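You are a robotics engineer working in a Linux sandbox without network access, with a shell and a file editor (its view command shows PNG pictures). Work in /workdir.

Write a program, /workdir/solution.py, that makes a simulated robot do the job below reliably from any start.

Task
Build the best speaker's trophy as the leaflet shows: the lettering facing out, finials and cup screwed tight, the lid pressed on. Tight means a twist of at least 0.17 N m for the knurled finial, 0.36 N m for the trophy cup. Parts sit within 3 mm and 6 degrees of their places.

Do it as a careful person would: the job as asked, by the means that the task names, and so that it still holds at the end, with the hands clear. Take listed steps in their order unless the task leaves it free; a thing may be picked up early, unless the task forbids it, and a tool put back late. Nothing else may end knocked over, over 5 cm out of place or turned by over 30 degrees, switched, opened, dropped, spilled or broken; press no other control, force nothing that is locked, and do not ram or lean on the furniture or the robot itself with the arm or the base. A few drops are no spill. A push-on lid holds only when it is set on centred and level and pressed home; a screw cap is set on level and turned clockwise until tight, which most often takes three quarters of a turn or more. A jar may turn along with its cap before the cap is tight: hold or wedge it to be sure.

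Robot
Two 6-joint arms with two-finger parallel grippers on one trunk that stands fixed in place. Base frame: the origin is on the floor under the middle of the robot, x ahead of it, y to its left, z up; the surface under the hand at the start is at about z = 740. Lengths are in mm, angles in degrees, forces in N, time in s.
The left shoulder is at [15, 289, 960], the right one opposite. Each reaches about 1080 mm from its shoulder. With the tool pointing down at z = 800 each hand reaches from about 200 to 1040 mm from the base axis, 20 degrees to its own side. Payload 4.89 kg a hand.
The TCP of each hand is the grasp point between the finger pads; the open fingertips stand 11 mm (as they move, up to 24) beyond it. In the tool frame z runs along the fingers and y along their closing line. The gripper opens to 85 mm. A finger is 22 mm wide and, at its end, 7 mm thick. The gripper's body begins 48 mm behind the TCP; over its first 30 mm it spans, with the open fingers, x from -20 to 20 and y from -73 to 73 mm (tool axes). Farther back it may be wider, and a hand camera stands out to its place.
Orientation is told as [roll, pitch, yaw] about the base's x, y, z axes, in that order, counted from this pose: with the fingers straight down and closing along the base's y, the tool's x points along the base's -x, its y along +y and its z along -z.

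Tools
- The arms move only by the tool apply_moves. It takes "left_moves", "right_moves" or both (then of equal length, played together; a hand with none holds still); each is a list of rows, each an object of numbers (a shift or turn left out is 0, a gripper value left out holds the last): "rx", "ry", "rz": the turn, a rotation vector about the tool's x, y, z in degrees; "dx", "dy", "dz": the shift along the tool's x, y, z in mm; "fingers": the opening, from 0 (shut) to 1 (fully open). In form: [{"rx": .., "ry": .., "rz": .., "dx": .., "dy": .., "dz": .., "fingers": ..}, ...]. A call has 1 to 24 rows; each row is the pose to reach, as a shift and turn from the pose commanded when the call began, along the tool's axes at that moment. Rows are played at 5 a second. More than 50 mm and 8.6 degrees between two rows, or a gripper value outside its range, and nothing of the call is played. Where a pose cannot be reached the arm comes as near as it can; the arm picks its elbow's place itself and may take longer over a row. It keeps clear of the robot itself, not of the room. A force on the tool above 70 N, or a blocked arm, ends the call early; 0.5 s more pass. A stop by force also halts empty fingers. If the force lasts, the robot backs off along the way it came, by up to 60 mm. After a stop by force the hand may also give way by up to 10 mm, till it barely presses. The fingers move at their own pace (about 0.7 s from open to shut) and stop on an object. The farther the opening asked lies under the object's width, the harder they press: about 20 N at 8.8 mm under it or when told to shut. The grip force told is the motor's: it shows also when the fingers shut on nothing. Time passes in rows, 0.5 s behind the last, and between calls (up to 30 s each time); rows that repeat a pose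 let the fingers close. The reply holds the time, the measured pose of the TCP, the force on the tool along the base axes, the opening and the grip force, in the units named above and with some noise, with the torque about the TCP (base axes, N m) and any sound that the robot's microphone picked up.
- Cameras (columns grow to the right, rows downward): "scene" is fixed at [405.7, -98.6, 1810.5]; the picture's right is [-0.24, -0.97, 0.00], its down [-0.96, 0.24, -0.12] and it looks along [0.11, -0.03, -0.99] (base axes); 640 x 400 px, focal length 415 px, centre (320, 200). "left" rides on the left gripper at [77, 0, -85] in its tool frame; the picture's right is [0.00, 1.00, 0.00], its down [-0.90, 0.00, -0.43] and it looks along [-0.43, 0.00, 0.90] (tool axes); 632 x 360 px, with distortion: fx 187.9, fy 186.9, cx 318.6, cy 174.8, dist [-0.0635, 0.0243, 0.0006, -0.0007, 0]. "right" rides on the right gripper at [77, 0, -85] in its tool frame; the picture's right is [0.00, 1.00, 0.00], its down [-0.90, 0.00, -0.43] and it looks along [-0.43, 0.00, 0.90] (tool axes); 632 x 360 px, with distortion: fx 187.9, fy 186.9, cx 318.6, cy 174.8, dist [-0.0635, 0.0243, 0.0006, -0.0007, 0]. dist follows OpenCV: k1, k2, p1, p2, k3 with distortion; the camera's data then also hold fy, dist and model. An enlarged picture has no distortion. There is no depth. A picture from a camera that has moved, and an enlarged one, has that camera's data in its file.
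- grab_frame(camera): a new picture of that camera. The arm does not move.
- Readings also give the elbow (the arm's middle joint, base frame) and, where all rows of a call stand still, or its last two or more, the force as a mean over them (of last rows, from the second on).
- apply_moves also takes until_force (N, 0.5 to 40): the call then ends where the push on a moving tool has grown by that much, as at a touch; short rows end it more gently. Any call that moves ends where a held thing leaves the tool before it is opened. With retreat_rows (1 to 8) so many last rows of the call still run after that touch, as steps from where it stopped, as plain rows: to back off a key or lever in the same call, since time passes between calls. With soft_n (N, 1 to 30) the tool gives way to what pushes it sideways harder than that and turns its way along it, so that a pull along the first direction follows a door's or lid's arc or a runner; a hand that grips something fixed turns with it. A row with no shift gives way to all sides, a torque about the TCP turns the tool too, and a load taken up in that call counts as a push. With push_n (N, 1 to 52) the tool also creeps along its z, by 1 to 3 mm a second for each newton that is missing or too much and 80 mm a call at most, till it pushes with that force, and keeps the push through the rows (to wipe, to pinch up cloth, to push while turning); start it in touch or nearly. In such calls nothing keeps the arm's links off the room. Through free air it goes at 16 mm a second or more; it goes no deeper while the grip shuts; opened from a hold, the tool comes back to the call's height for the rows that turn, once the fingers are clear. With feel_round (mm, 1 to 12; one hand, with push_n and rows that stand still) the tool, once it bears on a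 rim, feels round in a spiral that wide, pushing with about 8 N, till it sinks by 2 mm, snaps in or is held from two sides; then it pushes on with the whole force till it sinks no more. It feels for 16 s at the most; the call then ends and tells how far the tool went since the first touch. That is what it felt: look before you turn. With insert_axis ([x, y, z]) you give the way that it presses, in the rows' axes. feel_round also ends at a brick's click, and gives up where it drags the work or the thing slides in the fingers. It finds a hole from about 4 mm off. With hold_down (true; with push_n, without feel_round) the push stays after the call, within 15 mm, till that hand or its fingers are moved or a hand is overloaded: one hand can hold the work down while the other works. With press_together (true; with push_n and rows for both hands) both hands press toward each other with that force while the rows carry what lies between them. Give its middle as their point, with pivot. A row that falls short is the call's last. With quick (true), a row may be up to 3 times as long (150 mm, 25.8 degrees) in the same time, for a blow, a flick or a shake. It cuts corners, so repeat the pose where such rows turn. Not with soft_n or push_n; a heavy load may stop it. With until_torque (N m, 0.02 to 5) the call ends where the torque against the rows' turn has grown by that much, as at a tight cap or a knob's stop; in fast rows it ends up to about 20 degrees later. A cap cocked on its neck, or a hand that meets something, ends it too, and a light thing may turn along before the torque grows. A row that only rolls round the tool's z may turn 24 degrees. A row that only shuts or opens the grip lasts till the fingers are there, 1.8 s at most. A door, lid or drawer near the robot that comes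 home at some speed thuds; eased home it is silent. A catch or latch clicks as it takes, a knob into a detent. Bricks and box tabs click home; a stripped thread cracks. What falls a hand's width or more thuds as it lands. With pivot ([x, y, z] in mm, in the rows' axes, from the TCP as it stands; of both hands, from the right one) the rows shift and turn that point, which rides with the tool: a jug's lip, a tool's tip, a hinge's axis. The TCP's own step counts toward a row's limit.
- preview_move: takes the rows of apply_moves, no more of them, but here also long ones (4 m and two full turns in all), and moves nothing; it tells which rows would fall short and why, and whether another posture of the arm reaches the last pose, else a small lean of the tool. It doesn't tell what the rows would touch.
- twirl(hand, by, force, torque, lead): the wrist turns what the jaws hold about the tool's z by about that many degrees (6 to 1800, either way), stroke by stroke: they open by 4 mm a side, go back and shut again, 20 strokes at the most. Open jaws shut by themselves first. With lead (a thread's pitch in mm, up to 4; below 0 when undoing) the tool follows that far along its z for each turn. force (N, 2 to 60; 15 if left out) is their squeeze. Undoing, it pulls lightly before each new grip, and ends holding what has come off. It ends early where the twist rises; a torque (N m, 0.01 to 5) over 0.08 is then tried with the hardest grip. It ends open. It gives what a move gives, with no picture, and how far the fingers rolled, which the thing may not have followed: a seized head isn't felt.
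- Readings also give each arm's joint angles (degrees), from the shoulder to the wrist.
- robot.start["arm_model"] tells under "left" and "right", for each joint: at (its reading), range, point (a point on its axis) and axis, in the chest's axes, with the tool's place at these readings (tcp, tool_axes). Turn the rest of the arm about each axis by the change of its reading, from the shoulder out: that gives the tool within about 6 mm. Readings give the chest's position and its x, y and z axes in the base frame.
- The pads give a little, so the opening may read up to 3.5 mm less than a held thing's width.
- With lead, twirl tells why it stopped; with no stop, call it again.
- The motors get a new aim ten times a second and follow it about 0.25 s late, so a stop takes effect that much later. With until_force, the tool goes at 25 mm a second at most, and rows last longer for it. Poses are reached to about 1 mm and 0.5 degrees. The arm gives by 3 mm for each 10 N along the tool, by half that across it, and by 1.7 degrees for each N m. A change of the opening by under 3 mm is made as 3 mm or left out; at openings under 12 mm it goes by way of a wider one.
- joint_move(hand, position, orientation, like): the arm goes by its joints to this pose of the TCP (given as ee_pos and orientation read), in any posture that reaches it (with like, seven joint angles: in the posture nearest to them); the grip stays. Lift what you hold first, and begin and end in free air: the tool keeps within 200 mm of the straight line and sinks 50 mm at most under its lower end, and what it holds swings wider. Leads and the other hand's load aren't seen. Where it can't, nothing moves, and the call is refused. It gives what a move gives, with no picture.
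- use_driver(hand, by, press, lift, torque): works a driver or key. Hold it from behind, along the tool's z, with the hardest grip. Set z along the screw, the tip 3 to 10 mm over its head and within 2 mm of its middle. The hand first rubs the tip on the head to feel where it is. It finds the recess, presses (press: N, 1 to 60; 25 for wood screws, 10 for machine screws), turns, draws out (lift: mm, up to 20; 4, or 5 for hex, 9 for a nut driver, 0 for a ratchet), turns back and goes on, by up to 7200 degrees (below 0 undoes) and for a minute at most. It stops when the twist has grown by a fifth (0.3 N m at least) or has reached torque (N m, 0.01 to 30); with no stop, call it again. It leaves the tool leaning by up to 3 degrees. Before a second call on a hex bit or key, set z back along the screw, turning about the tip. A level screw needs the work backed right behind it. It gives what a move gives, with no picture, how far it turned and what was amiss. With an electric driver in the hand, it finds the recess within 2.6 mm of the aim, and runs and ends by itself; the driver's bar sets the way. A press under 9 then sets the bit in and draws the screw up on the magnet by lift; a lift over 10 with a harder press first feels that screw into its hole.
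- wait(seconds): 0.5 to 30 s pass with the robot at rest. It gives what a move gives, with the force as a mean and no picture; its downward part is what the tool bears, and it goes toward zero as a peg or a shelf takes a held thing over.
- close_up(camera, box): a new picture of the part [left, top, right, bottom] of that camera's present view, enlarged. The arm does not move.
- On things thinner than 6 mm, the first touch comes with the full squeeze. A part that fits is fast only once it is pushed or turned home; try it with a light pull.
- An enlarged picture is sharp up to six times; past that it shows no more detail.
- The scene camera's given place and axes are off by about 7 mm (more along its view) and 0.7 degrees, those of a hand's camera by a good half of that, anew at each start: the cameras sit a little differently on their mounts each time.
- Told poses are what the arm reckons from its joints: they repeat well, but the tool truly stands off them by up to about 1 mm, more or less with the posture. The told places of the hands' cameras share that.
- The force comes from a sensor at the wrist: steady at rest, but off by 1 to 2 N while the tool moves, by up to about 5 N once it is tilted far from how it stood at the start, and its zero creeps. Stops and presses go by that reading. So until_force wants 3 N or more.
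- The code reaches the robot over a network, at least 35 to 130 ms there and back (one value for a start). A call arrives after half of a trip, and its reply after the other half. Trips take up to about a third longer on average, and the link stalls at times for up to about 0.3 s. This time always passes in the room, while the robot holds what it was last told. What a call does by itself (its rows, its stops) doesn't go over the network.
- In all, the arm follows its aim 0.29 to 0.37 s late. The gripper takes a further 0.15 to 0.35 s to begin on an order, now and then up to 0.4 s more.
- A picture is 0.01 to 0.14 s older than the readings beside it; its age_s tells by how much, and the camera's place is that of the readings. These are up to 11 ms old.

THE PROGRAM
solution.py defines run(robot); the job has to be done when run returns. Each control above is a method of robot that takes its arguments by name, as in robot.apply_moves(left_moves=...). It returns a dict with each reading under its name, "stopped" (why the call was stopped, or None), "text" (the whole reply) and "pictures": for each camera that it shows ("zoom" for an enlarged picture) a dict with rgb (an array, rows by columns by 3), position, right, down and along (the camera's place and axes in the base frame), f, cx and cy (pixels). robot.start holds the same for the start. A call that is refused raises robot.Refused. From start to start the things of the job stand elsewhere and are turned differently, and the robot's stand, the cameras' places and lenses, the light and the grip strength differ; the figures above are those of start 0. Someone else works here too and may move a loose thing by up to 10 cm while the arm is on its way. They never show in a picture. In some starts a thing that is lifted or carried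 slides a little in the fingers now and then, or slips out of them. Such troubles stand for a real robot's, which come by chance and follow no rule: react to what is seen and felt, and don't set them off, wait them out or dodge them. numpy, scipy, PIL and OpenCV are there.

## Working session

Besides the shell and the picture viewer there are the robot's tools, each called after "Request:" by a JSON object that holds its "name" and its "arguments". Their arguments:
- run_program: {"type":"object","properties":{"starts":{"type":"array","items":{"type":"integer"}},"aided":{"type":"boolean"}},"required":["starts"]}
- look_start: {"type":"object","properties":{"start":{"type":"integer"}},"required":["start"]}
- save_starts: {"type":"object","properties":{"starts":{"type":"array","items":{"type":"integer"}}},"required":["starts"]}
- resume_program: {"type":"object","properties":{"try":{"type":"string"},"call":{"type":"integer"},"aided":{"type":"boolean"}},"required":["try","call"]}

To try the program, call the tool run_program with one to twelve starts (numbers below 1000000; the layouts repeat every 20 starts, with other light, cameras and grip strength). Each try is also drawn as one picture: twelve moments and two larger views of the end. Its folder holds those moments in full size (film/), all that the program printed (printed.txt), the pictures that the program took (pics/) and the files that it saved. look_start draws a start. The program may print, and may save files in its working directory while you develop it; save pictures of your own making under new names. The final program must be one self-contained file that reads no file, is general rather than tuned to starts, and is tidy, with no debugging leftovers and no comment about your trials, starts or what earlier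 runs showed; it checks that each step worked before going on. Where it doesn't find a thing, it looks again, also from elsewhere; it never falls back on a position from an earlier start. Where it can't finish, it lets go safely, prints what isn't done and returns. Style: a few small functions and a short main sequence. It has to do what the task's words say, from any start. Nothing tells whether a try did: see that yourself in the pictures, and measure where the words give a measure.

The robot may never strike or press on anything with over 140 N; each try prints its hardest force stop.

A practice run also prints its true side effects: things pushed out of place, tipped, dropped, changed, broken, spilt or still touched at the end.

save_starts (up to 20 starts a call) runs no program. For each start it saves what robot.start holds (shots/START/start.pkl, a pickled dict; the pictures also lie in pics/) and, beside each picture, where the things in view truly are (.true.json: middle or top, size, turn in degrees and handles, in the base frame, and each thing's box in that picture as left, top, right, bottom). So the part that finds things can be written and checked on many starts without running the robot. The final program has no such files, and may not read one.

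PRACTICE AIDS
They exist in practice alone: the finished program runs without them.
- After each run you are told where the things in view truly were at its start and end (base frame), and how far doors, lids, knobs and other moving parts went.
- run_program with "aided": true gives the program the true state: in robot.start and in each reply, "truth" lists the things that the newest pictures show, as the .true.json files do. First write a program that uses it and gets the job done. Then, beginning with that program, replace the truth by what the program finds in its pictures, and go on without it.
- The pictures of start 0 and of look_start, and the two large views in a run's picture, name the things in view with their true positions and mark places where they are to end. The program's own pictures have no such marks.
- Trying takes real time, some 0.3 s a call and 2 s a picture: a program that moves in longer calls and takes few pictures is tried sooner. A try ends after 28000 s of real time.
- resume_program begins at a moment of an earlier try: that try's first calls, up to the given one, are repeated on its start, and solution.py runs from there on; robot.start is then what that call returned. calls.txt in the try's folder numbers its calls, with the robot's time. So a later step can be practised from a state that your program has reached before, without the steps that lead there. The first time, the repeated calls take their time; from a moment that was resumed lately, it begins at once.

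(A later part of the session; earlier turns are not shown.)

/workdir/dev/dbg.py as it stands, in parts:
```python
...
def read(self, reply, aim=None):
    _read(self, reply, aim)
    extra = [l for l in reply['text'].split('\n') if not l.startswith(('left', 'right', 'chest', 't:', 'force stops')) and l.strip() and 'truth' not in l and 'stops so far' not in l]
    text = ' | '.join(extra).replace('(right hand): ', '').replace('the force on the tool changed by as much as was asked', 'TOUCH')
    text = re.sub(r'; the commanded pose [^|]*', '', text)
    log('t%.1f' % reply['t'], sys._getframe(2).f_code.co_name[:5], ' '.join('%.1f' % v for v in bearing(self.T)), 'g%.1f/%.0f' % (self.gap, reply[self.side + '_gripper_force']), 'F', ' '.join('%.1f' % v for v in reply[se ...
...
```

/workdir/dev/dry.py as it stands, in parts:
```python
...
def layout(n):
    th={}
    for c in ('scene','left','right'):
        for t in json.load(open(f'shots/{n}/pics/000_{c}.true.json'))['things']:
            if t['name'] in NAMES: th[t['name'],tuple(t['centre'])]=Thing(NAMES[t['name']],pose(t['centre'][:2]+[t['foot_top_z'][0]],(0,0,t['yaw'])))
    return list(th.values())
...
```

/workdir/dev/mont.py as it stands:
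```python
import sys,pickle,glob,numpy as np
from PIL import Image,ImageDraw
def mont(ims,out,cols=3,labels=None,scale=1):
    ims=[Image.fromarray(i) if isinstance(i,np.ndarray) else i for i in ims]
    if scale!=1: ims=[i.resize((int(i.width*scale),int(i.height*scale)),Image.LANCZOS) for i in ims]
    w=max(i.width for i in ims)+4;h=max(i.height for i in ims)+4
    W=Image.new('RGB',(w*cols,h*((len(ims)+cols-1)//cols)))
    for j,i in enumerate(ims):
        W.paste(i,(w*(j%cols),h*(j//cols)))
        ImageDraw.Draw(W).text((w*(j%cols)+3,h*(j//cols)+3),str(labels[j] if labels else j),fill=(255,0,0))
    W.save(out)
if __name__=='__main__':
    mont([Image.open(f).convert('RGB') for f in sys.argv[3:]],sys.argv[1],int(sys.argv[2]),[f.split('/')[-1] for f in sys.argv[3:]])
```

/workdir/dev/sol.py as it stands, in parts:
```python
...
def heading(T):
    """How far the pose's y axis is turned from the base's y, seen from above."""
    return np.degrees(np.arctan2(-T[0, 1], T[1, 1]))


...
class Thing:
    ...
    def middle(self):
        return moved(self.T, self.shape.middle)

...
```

```bash
cd /workdir && cat dev/dbg.py dev/dry.py dev/build.py dev/ed.py dev/brief.sh dev/load.py; ls runs dev shots
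```

```text
import pickle, time, traceback, re, sys
np.set_printoptions(precision=2, suppress=True, linewidth=200)
LOG = open('log.txt', 'w')
PICS = []
NAMES = {'trophy base':'base','plate holder':'holder','column foot':'foot','trophy column':'column','marble shelf':'shelf','short riser':'riser','knurled finial':'finial','trophy cup':'cup','trophy lid':'lid','engraved plate':'plate','speech bubble':'bubble'}
def log(*a):
    print(*a, file=LOG, flush=True)
def draw(view, items, name):
    im = np.clip(view.rgb, 0, 255).astype(np.uint8).copy()
    for shape, T, col in items:
        for u, v in view.outline(shape, T, (), 5)[2]:
            im[int(round(v)), int(round(u))] = col
    cv2.imwrite(name, im[..., ::-1])
_fit = fit
def fit(views, shape, T, spread, others=(), axes=np.eye(4), reaches=(8, 5, 3, 2, 2)):
    R, score = _fit(views, shape, T, spread, others, axes, reaches)
    fr = sys._getframe(1); who = fr.f_code.co_name
    if who in ('sight', 'look_in_hand', 'check'):
        name = next((n for n, s in SHAPES.items() if s is shape), 'trophy')
        T0 = fr.f_locals['thing'].T if who != 'look_in_hand' else fr.f_locals['T']
        tag = who if who != 'look_in_hand' else ('slid' if spread[2] > 1 else 'still')
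        draw(views[0], [(shape, R, (255, 0, 255))], f'n{len(PICS) - 1:03d}_{tag}_{name}.jpg')
        A = axes[:3, :3].T
        log('  #', len(PICS) - 1, tag, name, '%.2f' % score, 'd', (A @ (moved(R, shape.middle) - moved(T0, shape.middle))).round(1), 'yaw %.1f' % wrapped(heading(R) - heading(T0)))
    return R, score
_read = Hand.read
def read(self, reply, aim=None):
    _read(self, reply, aim)
    extra = [l for l in reply['text'].split('\n') if not l.startswith(('left', 'right', 'chest', 't:', 'force stops')) and l.strip() and 'truth' not in l and 'stops so far' not in l]
    text = ' | '.join(extra).replace('(right hand): ', '').replace('the force on the tool changed by as much as was asked', 'TOUCH')
    text = re.sub(r'; the commanded pose [^|]*', '', text)
    log('t%.1f' % reply['t'], sys._getframe(2).f_code.co_name[:5], ' '.join('%.1f' % v for v in bearing(self.T)), 'g%.1f/%.0f' % (self.gap, reply[self.side + '_gripper_force']), 'F', ' '.join('%.1f' % v for v in reply[self.side + '_contact_force']), 'Q', ' '.join('%.2f' % v for v in reply[self.side + '_ft_torque']), 'j%.0f' % self.roll, ('!! ' + text[:500]) if text else '')
Hand.read = read
def picture(self, box):
    reply = self.robot.close_up(camera=self.side, box=[int(side) for side in box])
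    p = reply['pictures']['zoom']
    PICS.append(dict(pic={k: v for k, v in p.items() if k != 'rgb'}, n=len(PICS), T=self.T, gap=self.gap, truth=reply.get('truth'), t=reply.get('t'), mount=self.lens.mount, scale=self.lens.scale))
    pickle.dump(PICS, open('pics.pkl', 'wb'))
    return View(p, self.lens)
Hand.picture = picture
def traced(owner, name, show=lambda *a: ''):
    old = getattr(owner, name) if owner else globals()[name]
    def new(*a, **k):
        try:
            r = old(*a, **k)
        except Trouble as e:
            if name in ('pick', 'put', 'screw', 'press', 'check', 'find_base', 'stand_up'): log('  # TROUBLE in', name, e)
            raise
        log('  #', name, show(r, *a))
        return r
    setattr(owner, name, new) if owner else globals().__setitem__(name, new)
traced(Bench, 'find_base', lambda r, b: (twist(b.hand.lens.mount), round(b.hand.lens.scale, 4), twist(b.trophy.T)))
traced(Bench, 'survey', lambda r, b: ' '.join('%s(%.0f,%.0f)' % (t.name, *t.middle[:2]) + '!' * int(t.T[2, 2] < .9) for t in b.things))
traced(Bench, 'lower', lambda r, *a: '%.1f' % r)
traced(None, 'print_contrast', lambda r, *a: '%.2f' % r)
traced(None, 'wind', lambda r, *a: '%.0f' % r)
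for _n in ('pick', 'put', 'check'): traced(Bench, _n)
for _n in ('screw', 'press'): traced(None, _n)
_mount = mount
def mount(bench, name, position):
    log('=====', name, position)
    pickle.dump(dict(things=[(t.name, t.T) for t in bench.things], lens=bench.hand.lens.__dict__, table=bench.table, left=len(bench.todo)), open(f'state{12 - len(bench.todo)}.pkl', 'wb'))
    return _mount(bench, name, position)
_best_apart = best_apart
def best_apart(found, wanted):
    found = list(found); r = _best_apart(found, wanted)
    log('  # scores', ' '.join('%s%.2f' % (t.name[:3], s) + '*' * any(t is k for k in r) for s, t in sorted(found, key=lambda f: -f[0]) if s > 0.3 and (any(t is k for k in r) or not any(t.name == k.name and norm(t.middle - k.middle) < 8 for k in r))))
    return r
import json,sol
from load import *
class Fake:
    class Refused(Exception): pass
    def __init__(s):
        s.T={'right':aimed((559,-377,1066),0),'left':aimed((550,110,1053),0)}; s.gap=85; s.yaw=0; s.t=0; s.width=0; s.turned=0; s.low=0; s.start=s.reply(); s.maxroll=0
    def reply(s,stopped=None,text=''):
        r=dict(stopped=stopped,text=text)
        for k,T in s.T.items():
            j1=np.degrees(np.arctan2(T[1,3]+289,T[0,3]-15))
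            r.update({k+'_ee_pos':T[:3,3],k+'_orientation':Rotation.from_matrix((T@DOWN)[:3,:3]).as_euler('xyz',degrees=True),k+'_finger_gap':s.gap,k+'_joint angles':[j1,0,j1-s.yaw] if k=='right' else [0,0,0]})
        return r
    def apply_moves(s,**k):
        side='right' if 'right_moves' in k else 'left'; T0=last=s.T[side]; assert len(k[side+'_moves'])<=24
        for r in k[side+'_moves']:
            T=T0@pose([r[a] for a in('dx','dy','dz')],[r[a] for a in('rx','ry','rz')]); d=twist(inv(last)@T)
            assert norm(d[:3])<50 and (norm(d[3:])<8.6 or norm(d[:5])<0.05 and abs(d[5])<=24),d
            if side=='right':
                dy=wrapped(heading(T)-heading(last)); s.yaw+=dy
                if 'fingers' in r: s.gap=max(r['fingers']*85,s.width)
                if 'until_torque' in k:
                    s.turned-=dy
                    if s.turned>s.need: s.T[side]=T; s.turned=0; return s.reply('torque')
            last=s.T[side]=T; s.t+=.2; s.maxroll=max(s.maxroll,abs(s.reply()['right_joint angles'][-1]))
        s.t+=.8
        return s.reply(text='heard: snap')
    def twirl(s,**k): return s.reply(text='rose to the torque')
def layout(n):
    th={}
    for c in ('scene','left','right'):
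        for t in json.load(open(f'shots/{n}/pics/000_{c}.true.json'))['things']:
            if t['name'] in NAMES: th[t['name'],tuple(t['centre'])]=Thing(NAMES[t['name']],pose(t['centre'][:2]+[t['foot_top_z'][0]],(0,0,t['yaw'])))
    return list(th.values())
Bench.sight=lambda *a:True; Bench.look_in_hand=lambda *a:None; Hand.look=lambda *a:None; Bench.read_face=lambda *a:None
def check(s,name,place): s.trophy.shape=s.trophy.shape.joined(SHAPES[name],place)
Bench.check=check
bg,bp=Bench.best_grip,Bench.best_place
def g(s,th):
    r=bg(s,th); global row; row+=' %s %.0f'%(th.name[:3],min(clearance(th.T@r,PARTS[th.name].width+22,[o for o in s.things if o is not th]),99)); return r
def p(s,pos):
    r=bp(s,pos); global row; row+='/%.0f'%min(99,clearance(s.trophy.T@r@inv(s.load.T),PARTS[s.load.name].width+14,s.things)); return r
Bench.best_grip,Bench.best_place=g,p
for n in map(int,sys.argv[1:]):
    R=Fake(); b=Bench(Hand(R,'right')); b.things=layout(n); b.trophy=[t for t in b.things if t.name=='base'][0]; row=''; t0=time.time()
    for name,pos in LEAFLET:
        if not any(t.name==name for t in b.things): row+=' MISSING '+name; continue
        R.width=PARTS[name].width; R.need=2149 if name=='finial' else 1079
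        mount(b,name,pos)
    print(n,row,'t%.0f j%.0f cpu%.0f'%(R.t,R.maxroll,time.time()-t0),flush=True)
import glob,sys
parts=sorted(glob.glob('/workdir/src/*.py'))
src=''.join(open(f).read() for f in parts)
open('/workdir/dev/sol.py','w').write(src)
extra=''.join('\n\n'+open(f).read() for f in sys.argv[1:])
open('/workdir/solution.py','w').write(src+extra)
def sub(path, *pairs):
    p='/workdir/src/'+path; s=open(p).read()
    for a,b in zip(pairs[::2],pairs[1::2]):
        assert s.count(a)==1,(s.count(a),a)
        s=s.replace(a,b)
    open(p,'w').write(s)
def between(path,a,b,new):
    p='/workdir/src/'+path; s=open(p).read()
    i=s.index(a); j=s.index(b,i) if b else len(s)
    open(p,'w').write(s[:i]+new+s[j:])
#!/bin/bash
# brief log: notes and events only
grep -E '#|=====|mount|!!|TROUBLE' $1/log.txt | sed -E 's/\.jpg score//; s/ at \[[^]]*\]//; s/Step\(name=//; s/, place.*//; s/ +/ /g; s/delta //' | cut -c1-${2:-170}
import pickle,glob,sys,time
from sol import *
from mont import mont
from PIL import Image
np.set_printoptions(precision=2,suppress=True,linewidth=220)
NAMES = {'trophy base':'base','plate holder':'holder','column foot':'foot','trophy column':'column','marble shelf':'shelf','short riser':'riser','knurled finial':'finial','trophy cup':'cup','trophy lid':'lid','engraved plate':'plate','speech bubble':'bubble'}
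def load(d,tint=None):
    P=pickle.load(open(d+'/pics.pkl','rb')); F=sorted(glob.glob(d+'/pics/*zoom.png'),key=lambda f:int(f.split('/')[-1].split('_')[0]))[-len(P):]
    for p,f in zip(P,F): p['file']=f
    return P
def view(p,lens):
    return View(dict(p['pic'],rgb=np.array(Image.open(p['file']).convert('RGB'))),lens)
def lens_of(P,cal=True):
    lens=Lens(); view(P[0],lens)
    if cal: lens.mount,lens.scale=P[-1]['mount'],P[-1]['scale']
    return lens
def truth(p):
    return [(NAMES[t['name']],pose(t['centre'][:2]+[t['foot_top_z'][0]],(0,0,t['yaw'])),t) for t in p['truth'] if t['name'] in NAMES]
def draw(v,items,scale=1):
    im=np.clip(v.rgb,0,255).astype(np.uint8)
    im=cv2.resize(im,None,fx=scale,fy=scale,interpolation=cv2.INTER_CUBIC)
    for shape,T,*o in items:
        for u,w in v.outline(shape,T,o[0] if o else (),4)[2]:
            im[int((w+.5)*scale),int((u+.5)*scale)]=(255,0,255)
    return im
dev:
brief.sh
build.py
cal0.py
cal1.py
col.py
core1.py
dbg.py
dims.py
dims2.py
dry.py
ed.py
g.py
held.py
lib0.py
load.py
mont.py
sol.py
st8.py
t1.py
t2.py
t3.py
t4.py
tcal.py
tfind.py
vis0.py
x1.py
x2.py
x3.py
x4.py

runs:
002_start6
003_start6
004_start6
005_start6
006_start20
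006_start21
006_start22
006_start23
006_start24
006_start25
006_start26
006_start27
006_start28
006_start29
006_start30
006_start31
007_start20
008_start20
009_start20
009_start21
009_start22
009_start23
009_start24
009_start25
010_start20
011_start20

shots:
0
1
10
11
12
13
14
15
16
17
18
19
2
3
4
5
6
7
8
9
```

```bash
cd /workdir && export OMP_NUM_THREADS=1 && cat > dev/t5.py <<'E'
import sys
args=sys.argv[1:]; sys.argv=sys.argv[:1]
from dry import *
for n,name in ((13,'finial'),(8,'finial'),(3,'riser'),(6,'riser')):
    L=layout(n)
    for t in L:
        if t.name==name:
            near=sorted(L,key=lambda o:norm(o.middle[:2]-t.middle[:2]))[1:4]
            print(n,name,t.middle,[(o.name,(o.middle-t.middle)[:2].round(),round(heading(o.T))) for o in near])
E
python dev/t5.py; python dev/mont.py tmp/m.png 2 shots/13/pics/000_scene.png shots/8/pics/000_scene.png shots/3/pics/000_scene.png shots/6/pics/000_scene.png
```

```text
13 finial [ 470. -274.  753.] [('foot', array([51., 12.]), -93), ('riser', array([ 34., -99.]), -135), ('column', array([-55., 160.]), 161)]
13 finial [473. -89. 753.] [('column', array([-58., -25.]), 161), ('base', array([ 89., -38.]), 90), ('foot', array([  48., -173.]), -93)]
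8 finial [ 459. -121.  753.] [('foot', array([-70.,  55.]), -150), ('base', array([ 92., -46.]), 86), ('column', array([  -3., -113.]), 136)]
8 finial [ 544. -304.  753.] [('riser', array([-29., -77.]), -143), ('column', array([-88.,  70.]), 136), ('base', array([  7., 137.]), 86)]
3 riser [ 466.   -239.    750.85] [('finial', array([-62., -68.]), -61), ('base', array([103.,  62.]), 85), ('lid', array([-132.,  -30.]), -82)]
6 riser [528.    34.   750.85] [('column', array([65., 44.]), 179), ('base', array([  30., -126.]), -89), ('foot', array([-56., 143.]), -123)]
```

View /workdir/tmp/m.png

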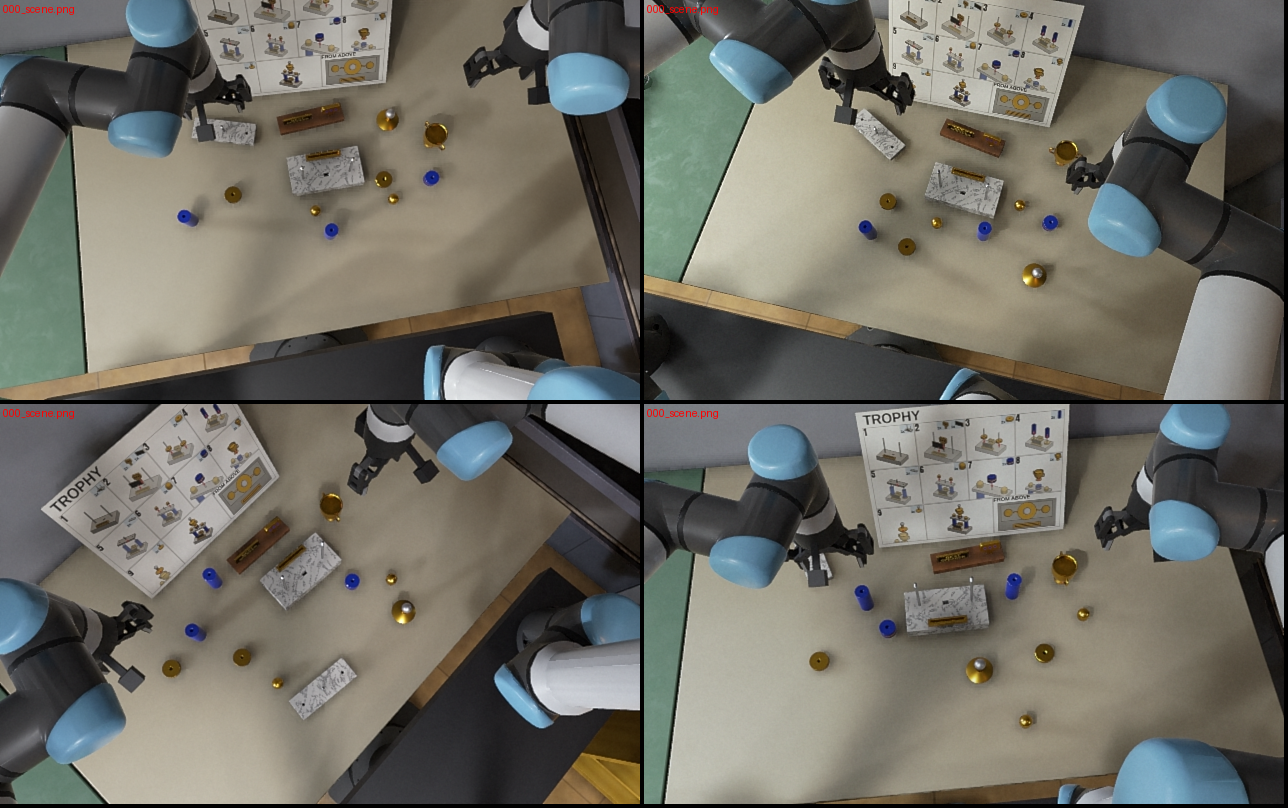

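```bash
cd /workdir && export OMP_NUM_THREADS=1 && python dev/build.py dev/dbg.py && python -c "import ast;ast.parse(open('solution.py').read())"
```

```text
(no output)
```

Request:
{"name": "run_program", "arguments": {"starts": [32,33,34,35,36,37,38,39,40,41,42,43], "aided": true}}

```text
start 32: the program ran to its end; ended at 810 s after 299 calls; force stops 0; side effects: none; picture: runs/012_start32/film.png
truly, at the start (base frame, mm): trophy base middle [526.0, -86.0, 806.0], turned -89.0 degrees; engraved plate middle [663.0, -63.0, 761.0], turned -116.0 degrees; speech bubble middle [627.0, -136.0, 771.0], turned -116.0 degrees; column foot middle [391.0, 9.0, 745.0], turned 98.0 degrees; trophy column middle [546.0, 70.0, 774.0], turned 124.0 degrees; column foot middle [419.0, -93.0, 745.0], turned -35.0 degrees; trophy column middle [566.0, 172.0, 774.0], turned -100.0 degrees; marble shelf middle [645.0, 190.0, 762.0], turned 86.0 degrees; short riser middle [559.0, -233.0, 751.0], turned 76.0 degrees; knurled finial middle [444.0, -301.0, 753.0], turned -15.0 degrees; knurled finial middle [583.0, -379.0, 753.0], turned 32.0 degrees; trophy cup middle [393.0, -219.0, 769.0], turned 117.0 degrees; trophy lid middle [689.0, -248.0, 769.0], turned 77.0 degrees; plate holder middle [649.0, -91.0, 748.0], turned -116.0 degrees; leaflet middle [849.0, -213.0, 873.0], turned -86.0 degrees
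truly, at the end (base frame, mm): trophy base middle [527.0, -87.0, 806.0], turned -89.0 degrees; engraved plate middle [494.0, -87.0, 788.0], turned -89.0 degrees; speech bubble middle [539.0, -87.0, 783.0], turned -89.0 degrees; column foot middle [537.0, -31.0, 773.0], turned 145.0 degrees; trophy column middle [540.0, -142.0, 812.0], turned 48.0 degrees; column foot middle [540.0, -141.0, 773.0], turned 148.0 degrees; trophy column middle [537.0, -31.0, 812.0], turned -144.0 degrees; marble shelf middle [538.0, -86.0, 868.0], turned -89.0 degrees; short riser middle [538.0, -86.0, 869.0], turned -14.0 degrees; knurled finial middle [538.0, -31.0, 871.0], turned 134.0 degrees; knurled finial middle [540.0, -141.0, 871.0], turned 158.0 degrees; trophy cup middle [538.0, -86.0, 909.0], turned 94.0 degrees; trophy lid middle [538.0, -86.0, 960.0], turned 80.0 degrees; plate holder middle [649.0, -91.0, 748.0], turned -116.0 degrees; leaflet middle [849.0, -213.0, 873.0], turned -86.0 degrees
The trophy is built.

start 33: the program ran to its end; ended at 1428 s after 481 calls; force stops 0; side effects: none; picture: runs/012_start33/film.png
truly, at the start (base frame, mm): trophy base middle [562.0, -127.0, 806.0], turned 90.0 degrees; engraved plate middle [697.0, -82.0, 761.0], turned -86.0 degrees; speech bubble middle [703.0, -163.0, 771.0], turned -86.0 degrees; column foot middle [521.0, -262.0, 745.0], turned -93.0 degrees; trophy column middle [415.0, -114.0, 774.0], turned 161.0 degrees; column foot middle [543.0, 98.0, 745.0], turned -151.0 degrees; trophy column middle [498.0, 200.0, 774.0], turned 148.0 degrees; marble shelf middle [702.0, 97.0, 762.0], turned -106.0 degrees; short riser middle [504.0, -373.0, 751.0], turned -135.0 degrees;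 knurled finial middle [470.0, -274.0, 753.0], turned 176.0 degrees; knurled finial middle [473.0, -89.0, 753.0], turned -73.0 degrees; trophy cup middle [597.0, -393.0, 769.0], turned -159.0 degrees; trophy lid middle [667.0, -300.0, 769.0], turned 155.0 degrees; plate holder middle [699.0, -113.0, 748.0], turned -86.0 degrees; leaflet middle [871.0, -110.0, 873.0], turned -93.0 degrees
truly, at the end (base frame, mm): trophy base middle [563.0, -127.0, 806.0], turned 91.0 degrees; engraved plate middle [596.0, -127.0, 788.0], turned 91.0 degrees; speech bubble middle [552.0, -127.0, 783.0], turned 91.0 degrees; column foot middle [551.0, -72.0, 773.0], turned -115.0 degrees; trophy column middle [552.0, -182.0, 812.0], turned -151.0 degrees; column foot middle [552.0, -182.0, 773.0], turned 119.0 degrees; trophy column middle [551.0, -72.0, 812.0], turned 107.0 degrees; marble shelf middle [551.0, -128.0, 868.0], turned 91.0 degrees; short riser middle [504.0, -373.0, 751.0], turned -135.0 degrees; knurled finial middle [552.0, -182.0, 871.0], turned -59.0 degrees; knurled finial middle [473.0, -89.0, 753.0], turned -73.0 degrees; trophy cup middle [597.0, -393.0, 769.0], turned -159.0 degrees; trophy lid middle [667.0, -300.0, 769.0], turned 155.0 degrees
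Trying the foot again: the foot did not go into its place.
Trying the foot again: the foot did not go into its place.
Trying the foot again: the foot did not go into its place.
Trying the foot again: the foot did not go into its place.
Trying the finial again: the hand met something on its way down to the finial.
Trying the finial again: the hand met something on its way down to the finial.
Trying the finial again: the hand met something on its way down to the finial.
Trying the finial again: the hand met something on its way down to the finial.
Trying the finial again: the hand met something on its way down to the finial.
Stopped: the finial could not be mounted. Not done: finial, riser, cup, lid.

start 34: the program ran to its end; ended at 923 s after 326 calls; force stops 0; side effects: none; picture: runs/012_start34/film.png
truly, at the start (base frame, mm): trophy base middle [499.0, -75.0, 806.0], turned -37.0 degrees; engraved plate middle [646.0, -77.0, 761.0], turned -95.0 degrees; speech bubble middle [638.0, -159.0, 771.0], turned -95.0 degrees; column foot middle [564.0, 66.0, 745.0], turned 17.0 degrees; trophy column middle [601.0, 207.0, 774.0], turned 149.0 degrees; column foot middle [421.0, 144.0, 745.0], turned -131.0 degrees; trophy column middle [348.0, -3.0, 774.0], turned 95.0 degrees; marble shelf middle [691.0, 92.0, 762.0], turned 89.0 degrees; short riser middle [468.0, -217.0, 751.0], turned 164.0 degrees; knurled finial middle [723.0, -311.0, 753.0], turned -123.0 degrees; knurled finial middle [607.0, -226.0, 753.0], turned -73.0 degrees; trophy cup middle [424.0, -343.0, 769.0], turned -60.0 degrees; trophy lid middle [617.0, -328.0, 769.0], turned 2.0 degrees; plate holder middle [643.0, -109.0, 748.0], turned -95.0 degrees; leaflet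 middle [858.0, -24.0, 873.0], turned -87.0 degrees
truly, at the end (base frame, mm): trophy base middle [504.0, -65.0, 806.0], turned -41.0 degrees; engraved plate middle [484.0, -88.0, 788.0], turned -41.0 degrees; speech bubble middle [512.0, -56.0, 783.0], turned -41.0 degrees; column foot middle [554.0, -92.0, 773.0], turned 5.0 degrees; trophy column middle [470.0, -20.0, 812.0], turned 139.0 degrees; column foot middle [470.0, -20.0, 773.0], turned -143.0 degrees; trophy column middle [553.0, -92.0, 812.0], turned 86.0 degrees; marble shelf middle [513.0, -56.0, 868.0], turned -41.0 degrees; short riser middle [512.0, -56.0, 869.0], turned 154.0 degrees; knurled finial middle [471.0, -20.0, 871.0], turned 1.0 degrees; knurled finial middle [554.0, -92.0, 871.0], turned 27.0 degrees; trophy cup middle [513.0, -56.0, 909.0], turned -41.0 degrees; trophy lid middle [617.0, -328.0, 769.0], turned 2.0 degrees
Trying the cup again: the cup is not seen in its place.
Trying the cup again: no cup was found.
Trying the cup again: no cup was found.
Trying the cup again: no cup was found.
Trying the cup again: no cup was found.
Stopped: the cup could not be mounted. Not done: cup, lid.

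start 35: the program ran to its end; ended at 765 s after 288 calls; force stops 0; side effects: none; picture: runs/012_start35/film.png
truly, at the start (base frame, mm): trophy base middle [567.0, -93.0, 806.0], turned -93.0 degrees; engraved plate middle [711.0, -43.0, 761.0], turned -81.0 degrees; speech bubble middle [723.0, -124.0, 771.0], turned -81.0 degrees; column foot middle [402.0, -149.0, 745.0], turned 173.0 degrees; trophy column middle [521.0, -247.0, 774.0], turned -138.0 degrees; column foot middle [466.0, -1.0, 745.0], turned 109.0 degrees; trophy column middle [399.0, 149.0, 774.0], turned 78.0 degrees; marble shelf middle [697.0, 114.0, 762.0], turned -97.0 degrees; short riser middle [366.0, -349.0, 751.0], turned -173.0 degrees; knurled finial middle [439.0, -320.0, 753.0], turned -129.0 degrees; knurled finial middle [687.0, -224.0, 753.0], turned -154.0 degrees; trophy cup middle [607.0, -294.0, 769.0], turned 56.0 degrees; trophy lid middle [622.0, -428.0, 769.0], turned -65.0 degrees; plate holder middle [716.0, -74.0, 748.0], turned -81.0 degrees; leaflet middle [872.0, -107.0, 873.0], turned -90.0 degrees
truly, at the end (base frame, mm): trophy base middle [568.0, -95.0, 806.0], turned -94.0 degrees; engraved plate middle [535.0, -91.0, 788.0], turned -94.0 degrees; speech bubble middle [580.0, -96.0, 783.0], turned -94.0 degrees; column foot middle [575.0, -150.0, 773.0], turned 118.0 degrees; trophy column middle [583.0, -41.0, 812.0], turned -95.0 degrees; column foot middle [583.0, -40.0, 773.0], turned 75.0 degrees; trophy column middle [575.0, -150.0, 812.0], turned 132.0 degrees; marble shelf middle [580.0, -96.0, 868.0], turned -95.0 degrees; short riser middle [580.0, -96.0, 869.0], turned -176.0 degrees; knurled finial middle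 [584.0, -41.0, 871.0], turned -15.0 degrees; knurled finial middle [575.0, -150.0, 871.0], turned -38.0 degrees; trophy cup middle [580.0, -96.0, 909.0], turned -88.0 degrees; trophy lid middle [580.0, -96.0, 960.0], turned -70.0 degrees; plate holder middle [716.0, -74.0, 748.0], turned -81.0 degrees; leaflet middle [872.0, -107.0, 873.0], turned -90.0 degrees
The trophy is built.

start 36: the program ran to its end; ended at 814 s after 293 calls; force stops 0; side effects: none; picture: runs/012_start36/film.png
truly, at the start (base frame, mm): trophy base middle [593.0, -85.0, 806.0], turned -91.0 degrees; engraved plate middle [689.0, -31.0, 761.0], turned -92.0 degrees; speech bubble middle [686.0, -113.0, 771.0], turned -92.0 degrees; column foot middle [445.0, 127.0, 745.0], turned -107.0 degrees; trophy column middle [384.0, 39.0, 774.0], turned 53.0 degrees; column foot middle [504.0, 57.0, 745.0], turned -69.0 degrees; trophy column middle [633.0, 83.0, 774.0], turned 176.0 degrees; marble shelf middle [744.0, 129.0, 762.0], turned 166.0 degrees; short riser middle [569.0, -345.0, 751.0], turned 117.0 degrees; knurled finial middle [621.0, -289.0, 753.0], turned -156.0 degrees; knurled finial middle [363.0, -129.0, 753.0], turned -43.0 degrees; trophy cup middle [418.0, -45.0, 769.0], turned 52.0 degrees; trophy lid middle [578.0, -222.0, 769.0], turned -90.0 degrees; plate holder middle [688.0, -63.0, 748.0], turned -92.0 degrees; leaflet middle [845.0, -164.0, 873.0], turned -95.0 degrees
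truly, at the end (base frame, mm): trophy base middle [592.0, -87.0, 806.0], turned -91.0 degrees; engraved plate middle [559.0, -87.0, 788.0], turned -91.0 degrees; speech bubble middle [604.0, -87.0, 783.0], turned -90.0 degrees; column foot middle [605.0, -32.0, 773.0], turned -61.0 degrees; trophy column middle [604.0, -142.0, 812.0], turned 3.0 degrees; column foot middle [604.0, -141.0, 773.0], turned -117.0 degrees; trophy column middle [605.0, -32.0, 812.0], turned 129.0 degrees; marble shelf middle [604.0, -87.0, 868.0], turned 89.0 degrees; short riser middle [605.0, -87.0, 869.0], turned 70.0 degrees; knurled finial middle [605.0, -32.0, 871.0], turned -13.0 degrees; knurled finial middle [603.0, -142.0, 871.0], turned 79.0 degrees; trophy cup middle [604.0, -87.0, 909.0], turned -97.0 degrees; trophy lid middle [604.0, -87.0, 960.0], turned -155.0 degrees; plate holder middle [688.0, -63.0, 748.0], turned -92.0 degrees; leaflet middle [845.0, -164.0, 873.0], turned -95.0 degrees
The trophy is built.

start 37: the program ran to its end; ended at 515 s after 192 calls; force stops 0; side effects: none; picture: runs/012_start37/film.png
truly, at the start (base frame, mm): trophy base middle [599.0, -141.0, 806.0], turned -97.0 degrees; engraved plate middle [698.0, -53.0, 761.0], turned -84.0 degrees; speech bubble middle [707.0, -135.0, 771.0], turned -84.0 degrees; column foot middle [679.0, 35.0, 745.0], turned 94.0 degrees; trophy column middle [466.0, -227.0, 774.0], turned -159.0 degrees; column foot middle [454.0, 35.0, 745.0], turned 22.0 degrees; trophy column middle [611.0, 15.0, 774.0], turned -20.0 degrees; marble shelf middle [802.0, 123.0, 762.0], turned -178.0 degrees; short riser middle [722.0, -294.0, 751.0], turned 82.0 degrees; knurled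 finial middle [453.0, -100.0, 753.0], turned -125.0 degrees; knurled finial middle [667.0, -391.0, 753.0], turned -150.0 degrees; trophy cup middle [528.0, -314.0, 769.0], turned -151.0 degrees; trophy lid middle [511.0, -438.0, 769.0], turned -44.0 degrees; plate holder middle [701.0, -85.0, 748.0], turned -84.0 degrees
truly, at the end (base frame, mm): trophy base middle [599.0, -141.0, 806.0], turned -97.0 degrees; engraved plate middle [566.0, -137.0, 788.0], turned -97.0 degrees; speech bubble middle [611.0, -143.0, 783.0], turned -97.0 degrees; column foot middle [605.0, -197.0, 773.0], turned 91.0 degrees; trophy column middle [604.0, -197.0, 812.0], turned 153.0 degrees; column foot middle [617.0, -88.0, 773.0], turned 61.0 degrees; trophy column middle [617.0, -88.0, 812.0], turned 20.0 degrees; marble shelf middle [802.0, 123.0, 762.0], turned -178.0 degrees; short riser middle [722.0, -294.0, 751.0], turned 82.0 degrees; knurled finial middle [453.0, -100.0, 753.0], turned -125.0 degrees; knurled finial middle [667.0, -391.0, 753.0], turned -150.0 degrees; trophy cup middle [528.0, -314.0, 769.0], turned -151.0 degrees; trophy lid middle [511.0, -438.0, 769.0], turned -44.0 degrees
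Trying the shelf again: the arm did not get through: None.
Trying the shelf again: the arm did not get through: None.
Trying the shelf again: the arm did not get through: None.
Trying the shelf again: the arm did not get through: None.
Trying the shelf again: the arm did not get through: None.
Stopped: the shelf could not be mounted. Not done: shelf, finial, finial, riser, cup, lid.

start 38: the program ran to its end; ended at 356 s after 109 calls; force stops 0; side effects: none; picture: runs/012_start38/film.png
truly, at the start (base frame, mm): trophy base middle [547.0, -118.0, 806.0], turned 119.0 degrees; engraved plate middle [726.0, -34.0, 761.0], turned -95.0 degrees; speech bubble middle [719.0, -116.0, 771.0], turned -95.0 degrees; column foot middle [650.0, 103.0, 745.0], turned 92.0 degrees; trophy column middle [423.0, -131.0, 774.0], turned -115.0 degrees; column foot middle [496.0, 116.0, 745.0], turned -138.0 degrees; trophy column middle [394.0, 150.0, 774.0], turned 102.0 degrees; marble shelf middle [643.0, 216.0, 762.0], turned 5.0 degrees; short riser middle [669.0, -258.0, 751.0], turned -12.0 degrees; knurled finial middle [459.0, 47.0, 753.0], turned 103.0 degrees; knurled finial middle [319.0, -344.0, 753.0], turned -18.0 degrees; trophy cup middle [578.0, -352.0, 769.0], turned -108.0 degrees; trophy lid middle [665.0, -367.0, 769.0], turned -180.0 degrees; leaflet middle [870.0, -95.0, 873.0], turned -91.0 degrees; plate holder middle [723.0, -66.0, 748.0], turned -95.0 degrees
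truly, at the end (base frame, mm): trophy base middle [547.0, -118.0, 806.0], turned 119.0 degrees; engraved plate middle [642.0, -55.0, 742.0], turned 71.0 degrees; speech bubble middle [719.0, -116.0, 771.0], turned -95.0 degrees; column foot middle [650.0, 103.0, 745.0], turned 92.0 degrees; trophy column middle [423.0, -131.0, 774.0], turned -115.0 degrees; column foot middle [496.0, 116.0, 745.0], turned -138.0 degrees; trophy column middle [394.0, 150.0, 774.0], turned 102.0 degrees; marble shelf middle [643.0, 216.0, 762.0], turned 5.0 degrees; short riser middle [669.0, -258.0, 751.0], turned -12.0 degrees; knurled finial middle [459.0, 47.0, 753.0], turned 103.0 degrees; knurled finial middle [319.0, -344.0, 753.0], turned -18.0 degrees; trophy cup middle [578.0, -352.0, 769.0], turned -108.0 degrees; trophy lid middle [665.0, -367.0, 769.0], turned -180.0 degrees
Trying the plate again: the plate is not seen in its place.
Trying the plate again: no plate was found.
Trying the plate again: no plate was found.
Trying the plate again: no plate was found.
Trying the plate again: no plate was found.
Stopped: the plate could not be mounted. Not done: plate, bubble, foot, foot, column, column, shelf, finial, finial, riser, cup, lid.

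start 39: the program ran to its end; ended at 1006 s after 340 calls; force stops 0; side effects: none; picture: runs/012_start39/film.png
truly, at the start (base frame, mm): trophy base middle [447.0, -74.0, 806.0], turned 62.0 degrees; engraved plate middle [688.0, -132.0, 761.0], turned -91.0 degrees; speech bubble middle [686.0, -214.0, 771.0], turned -91.0 degrees; column foot middle [531.0, 88.0, 745.0], turned -34.0 degrees; trophy column middle [620.0, -254.0, 774.0], turned 14.0 degrees; column foot middle [403.0, 208.0, 745.0], turned -164.0 degrees; trophy column middle [569.0, -92.0, 774.0], turned -37.0 degrees; marble shelf middle [643.0, 222.0, 762.0], turned -79.0 degrees; short riser middle [288.0, -276.0, 751.0], turned 131.0 degrees; knurled finial middle [565.0, -441.0, 753.0], turned 68.0 degrees; knurled finial middle [572.0, -181.0, 753.0], turned 72.0 degrees; trophy cup middle [522.0, -322.0, 769.0], turned -171.0 degrees; trophy lid middle [652.0, -389.0, 769.0], turned -5.0 degrees; leaflet middle [852.0, -79.0, 873.0], turned -85.0 degrees; plate holder middle [687.0, -164.0, 748.0], turned -91.0 degrees
truly, at the end (base frame, mm): trophy base middle [390.0, -86.0, 806.0], turned 59.0 degrees; engraved plate middle [420.0, -104.0, 788.0], turned 59.0 degrees; speech bubble middle [380.0, -80.0, 783.0], turned 59.0 degrees; column foot middle [408.0, -33.0, 773.0], turned 26.0 degrees; trophy column middle [352.0, -127.0, 812.0], turned 25.0 degrees; column foot middle [352.0, -127.0, 773.0], turned -137.0 degrees; trophy column middle [564.0, -95.0, 774.0], turned -41.0 degrees; marble shelf middle [643.0, 222.0, 762.0], turned -79.0 degrees; short riser middle [288.0, -276.0, 751.0], turned 131.0 degrees; knurled finial middle [565.0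, -441.0, 753.0], turned 68.0 degrees; knurled finial middle [572.0, -181.0, 753.0], turned 72.0 degrees; trophy cup middle [522.0, -322.0, 769.0], turned -171.0 degrees; trophy lid middle [652.0, -389.0, 769.0], turned -5.0 degrees
Trying the column again: the column is not seen in its place.
Trying the column again: the column did not go into its place.
Trying the column again: the column did not go into its place.
Trying the column again: the column did not go into its place.
Trying the column again: the column did not go into its place.
Stopped: the column could not be mounted. Not done: column, column, shelf, finial, finial, riser, cup, lid.

start 40: the program ran to its end; ended at 1127 s after 374 calls; force stops 0; side effects: none; picture: runs/012_start40/film.png
truly, at the start (base frame, mm): trophy base middle [630.0, -147.0, 806.0], turned -80.0 degrees; engraved plate middle [754.0, -151.0, 761.0], turned -85.0 degrees; speech bubble middle [761.0, -232.0, 771.0], turned -85.0 degrees; column foot middle [454.0, -45.0, 745.0], turned 59.0 degrees; trophy column middle [458.0, 41.0, 774.0], turned 145.0 degrees; column foot middle [470.0, -154.0, 745.0], turned 67.0 degrees; trophy column middle [591.0, 126.0, 774.0], turned 146.0 degrees; marble shelf middle [721.0, 67.0, 762.0], turned 122.0 degrees; short riser middle [650.0, -295.0, 751.0], turned -70.0 degrees; knurled finial middle [677.0, -385.0, 753.0], turned -76.0 degrees; knurled finial middle [498.0, -415.0, 753.0], turned 44.0 degrees; trophy cup middle [624.0, -507.0, 769.0], turned -18.0 degrees; trophy lid middle [562.0, -312.0, 769.0], turned 46.0 degrees; plate holder middle [757.0, -183.0, 748.0], turned -85.0 degrees
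truly, at the end (base frame, mm): trophy base middle [636.0, -144.0, 806.0], turned -83.0 degrees; engraved plate middle [603.0, -148.0, 788.0], turned -83.0 degrees; speech bubble middle [648.0, -142.0, 783.0], turned -83.0 degrees; column foot middle [641.0, -88.0, 773.0], turned 141.0 degrees; trophy column middle [655.0, -197.0, 812.0], turned 110.0 degrees; column foot middle [655.0, -197.0, 773.0], turned 31.0 degrees; trophy column middle [641.0, -88.0, 812.0], turned 95.0 degrees; marble shelf middle [648.0, -142.0, 868.0], turned 97.0 degrees; short riser middle [648.0, -143.0, 869.0], turned -15.0 degrees; knurled finial middle [655.0, -197.0, 871.0], turned 55.0 degrees; knurled finial middle [641.0, -88.0, 871.0], turned -180.0 degrees; trophy cup middle [648.0, -142.0, 909.0], turned -87.0 degrees; trophy lid middle [562.0, -312.0, 769.0], turned 46.0 degrees
Trying the shelf again: the shelf did not go into its place.
Trying the cup again: the cup is not seen in its place.
Trying the cup again: no cup was found.
Trying the cup again: no cup was found.
Trying the cup again: no cup was found.
Trying the cup again: no cup was found.
Stopped: the cup could not be mounted. Not done: cup, lid.

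start 41: the program ran to its end; ended at 811 s after 298 calls; force stops 0; side effects: none; picture: runs/012_start41/film.png
truly, at the start (base frame, mm): trophy base middle [555.0, -111.0, 806.0], turned 117.0 degrees; engraved plate middle [677.0, -71.0, 761.0], turned -85.0 degrees; speech bubble middle [684.0, -152.0, 771.0], turned -85.0 degrees; column foot middle [467.0, 105.0, 745.0], turned -85.0 degrees; trophy column middle [422.0, 2.0, 774.0], turned 146.0 degrees; column foot middle [568.0, 73.0, 745.0], turned -77.0 degrees; trophy column middle [430.0, -229.0, 774.0], turned -8.0 degrees; marble shelf middle [722.0, 74.0, 762.0], turned -92.0 degrees; short riser middle [595.0, -325.0, 751.0], turned 54.0 degrees; knurled finial middle [540.0, -382.0, 753.0], turned -16.0 degrees; knurled finial middle [702.0, -242.0, 753.0], turned 84.0 degrees; trophy cup middle [356.0, -151.0, 769.0], turned 160.0 degrees; trophy lid middle [664.0, -307.0, 769.0], turned -176.0 degrees; plate holder middle [680.0, -102.0, 748.0], turned -85.0 degrees; leaflet middle [875.0, -77.0, 873.0], turned -92.0 degrees
truly, at the end (base frame, mm): trophy base middle [556.0, -111.0, 806.0], turned 115.0 degrees; engraved plate middle [586.0, -98.0, 792.0], turned 115.0 degrees; speech bubble middle [546.0, -116.0, 783.0], turned 115.0 degrees; column foot middle [569.0, -166.0, 773.0], turned -148.0 degrees; trophy column middle [569.0, -166.0, 812.0], turned 117.0 degrees; column foot middle [522.0, -66.0, 773.0], turned -115.0 degrees; trophy column middle [522.0, -67.0, 812.0], turned -24.0 degrees; marble shelf middle [545.0, -117.0, 868.0], turned 115.0 degrees; short riser middle [546.0, -116.0, 869.0], turned 30.0 degrees; knurled finial middle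 [522.0, -67.0, 871.0], turned 105.0 degrees; knurled finial middle [569.0, -166.0, 871.0], turned -165.0 degrees; trophy cup middle [546.0, -117.0, 909.0], turned 115.0 degrees; trophy lid middle [546.0, -117.0, 960.0], turned 174.0 degrees; plate holder middle [680.0, -102.0, 748.0], turned -85.0 degrees; leaflet middle [875.0, -77.0, 873.0], turned -92.0 degrees
The trophy is built.

start 42: the program ran to its end; ended at 692 s after 276 calls; force stops 0; side effects: none; picture: runs/012_start42/film.png
truly, at the start (base frame, mm): trophy base middle [457.0, -81.0, 806.0], turned -3.0 degrees; engraved plate middle [647.0, -78.0, 761.0], turned -87.0 degrees; speech bubble middle [651.0, -160.0, 771.0], turned -87.0 degrees; column foot middle [434.0, -173.0, 745.0], turned -15.0 degrees; trophy column middle [337.0, 60.0, 774.0], turned -169.0 degrees; column foot middle [582.0, -236.0, 745.0], turned 8.0 degrees; trophy column middle [502.0, 22.0, 774.0], turned 163.0 degrees; marble shelf middle [653.0, 44.0, 762.0], turned 11.0 degrees; short riser middle [468.0, -270.0, 751.0], turned 169.0 degrees; knurled finial middle [641.0, -236.0, 753.0], turned 133.0 degrees; knurled finial middle [354.0, -227.0, 753.0], turned -177.0 degrees; trophy cup middle [569.0, -318.0, 769.0], turned -159.0 degrees; trophy lid middle [612.0, -418.0, 769.0], turned -135.0 degrees; plate holder middle [648.0, -110.0, 748.0], turned -87.0 degrees; leaflet middle [863.0, -83.0, 873.0], turned -95.0 degrees
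truly, at the end (base frame, mm): trophy base middle [457.0, -81.0, 806.0], turned -3.0 degrees; engraved plate middle [456.0, -114.0, 788.0], turned -3.0 degrees; speech bubble middle [458.0, -69.0, 783.0], turned -3.0 degrees; column foot middle [403.0, -66.0, 773.0], turned 28.0 degrees; trophy column middle [512.0, -72.0, 812.0], turned -169.0 degrees; column foot middle [513.0, -71.0, 773.0], turned -38.0 degrees; trophy column middle [402.0, -66.0, 812.0], turned 161.0 degrees; marble shelf middle [458.0, -69.0, 868.0], turned -3.0 degrees; short riser middle [457.0, -69.0, 869.0], turned 169.0 degrees; knurled finial middle [512.0, -72.0, 871.0], turned -164.0 degrees; knurled finial middle [402.0, -66.0, 871.0], turned -51.0 degrees; trophy cup middle [458.0, -69.0, 909.0], turned -178.0 degrees; trophy lid middle [458.0, -69.0, 960.0], turned -136.0 degrees; plate holder middle [649.0, -110.0, 748.0], turned -87.0 degrees
The trophy is built.

start 43: the program ran to its end; ended at 447 s after 144 calls; force stops 0; side effects: none; picture: runs/012_start43/film.png
truly, at the start (base frame, mm): trophy base middle [569.0, -177.0, 806.0], turned 85.0 degrees; engraved plate middle [689.0, -124.0, 761.0], turned -93.0 degrees; speech bubble middle [685.0, -206.0, 771.0], turned -93.0 degrees; column foot middle [625.0, 180.0, 745.0], turned 143.0 degrees; trophy column middle [698.0, -25.0, 774.0], turned -24.0 degrees; column foot middle [529.0, 56.0, 745.0], turned 108.0 degrees; trophy column middle [636.0, 86.0, 774.0], turned -48.0 degrees; marble shelf middle [351.0, -18.0, 762.0], turned -98.0 degrees; short riser middle [466.0, -239.0, 751.0], turned -1.0 degrees; knurled finial middle [404.0, -307.0, 753.0], turned -61.0 degrees;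 knurled finial middle [431.0, 42.0, 753.0], turned 101.0 degrees; trophy cup middle [618.0, -330.0, 769.0], turned 162.0 degrees; trophy lid middle [334.0, -269.0, 769.0], turned -82.0 degrees; plate holder middle [688.0, -156.0, 748.0], turned -93.0 degrees; leaflet middle [872.0, -107.0, 873.0], turned -90.0 degrees
truly, at the end (base frame, mm): trophy base middle [569.0, -175.0, 806.0], turned 85.0 degrees; engraved plate middle [601.0, -178.0, 788.0], turned 85.0 degrees; speech bubble middle [556.0, -174.0, 783.0], turned 85.0 degrees; column foot middle [625.0, 180.0, 745.0], turned 143.0 degrees; trophy column middle [698.0, -25.0, 774.0], turned -24.0 degrees; column foot middle [552.0, -228.0, 773.0], turned -139.0 degrees; trophy column middle [636.0, 86.0, 774.0], turned -48.0 degrees; marble shelf middle [351.0, -18.0, 762.0], turned -98.0 degrees; short riser middle [466.0, -239.0, 751.0], turned -1.0 degrees; knurled finial middle [404.0, -307.0, 753.0], turned -61.0 degrees; knurled finial middle [431.0, 42.0, 753.0], turned 101.0 degrees; trophy cup middle [618.0, -330.0, 769.0], turned 162.0 degrees; trophy lid middle [334.0, -269.0, 769.0], turned -82.0 degrees
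Trying the foot again: the arm did not get through: None.
Trying the foot again: the arm did not get through: None.
Trying the foot again: the arm did not get through: None.
Trying the foot again: the arm did not get through: None.
Trying the foot again: the arm did not get through: None.
Stopped: the foot could not be mounted. Not done: foot, column, column, shelf, finial, finial, riser, cup, lid.
```

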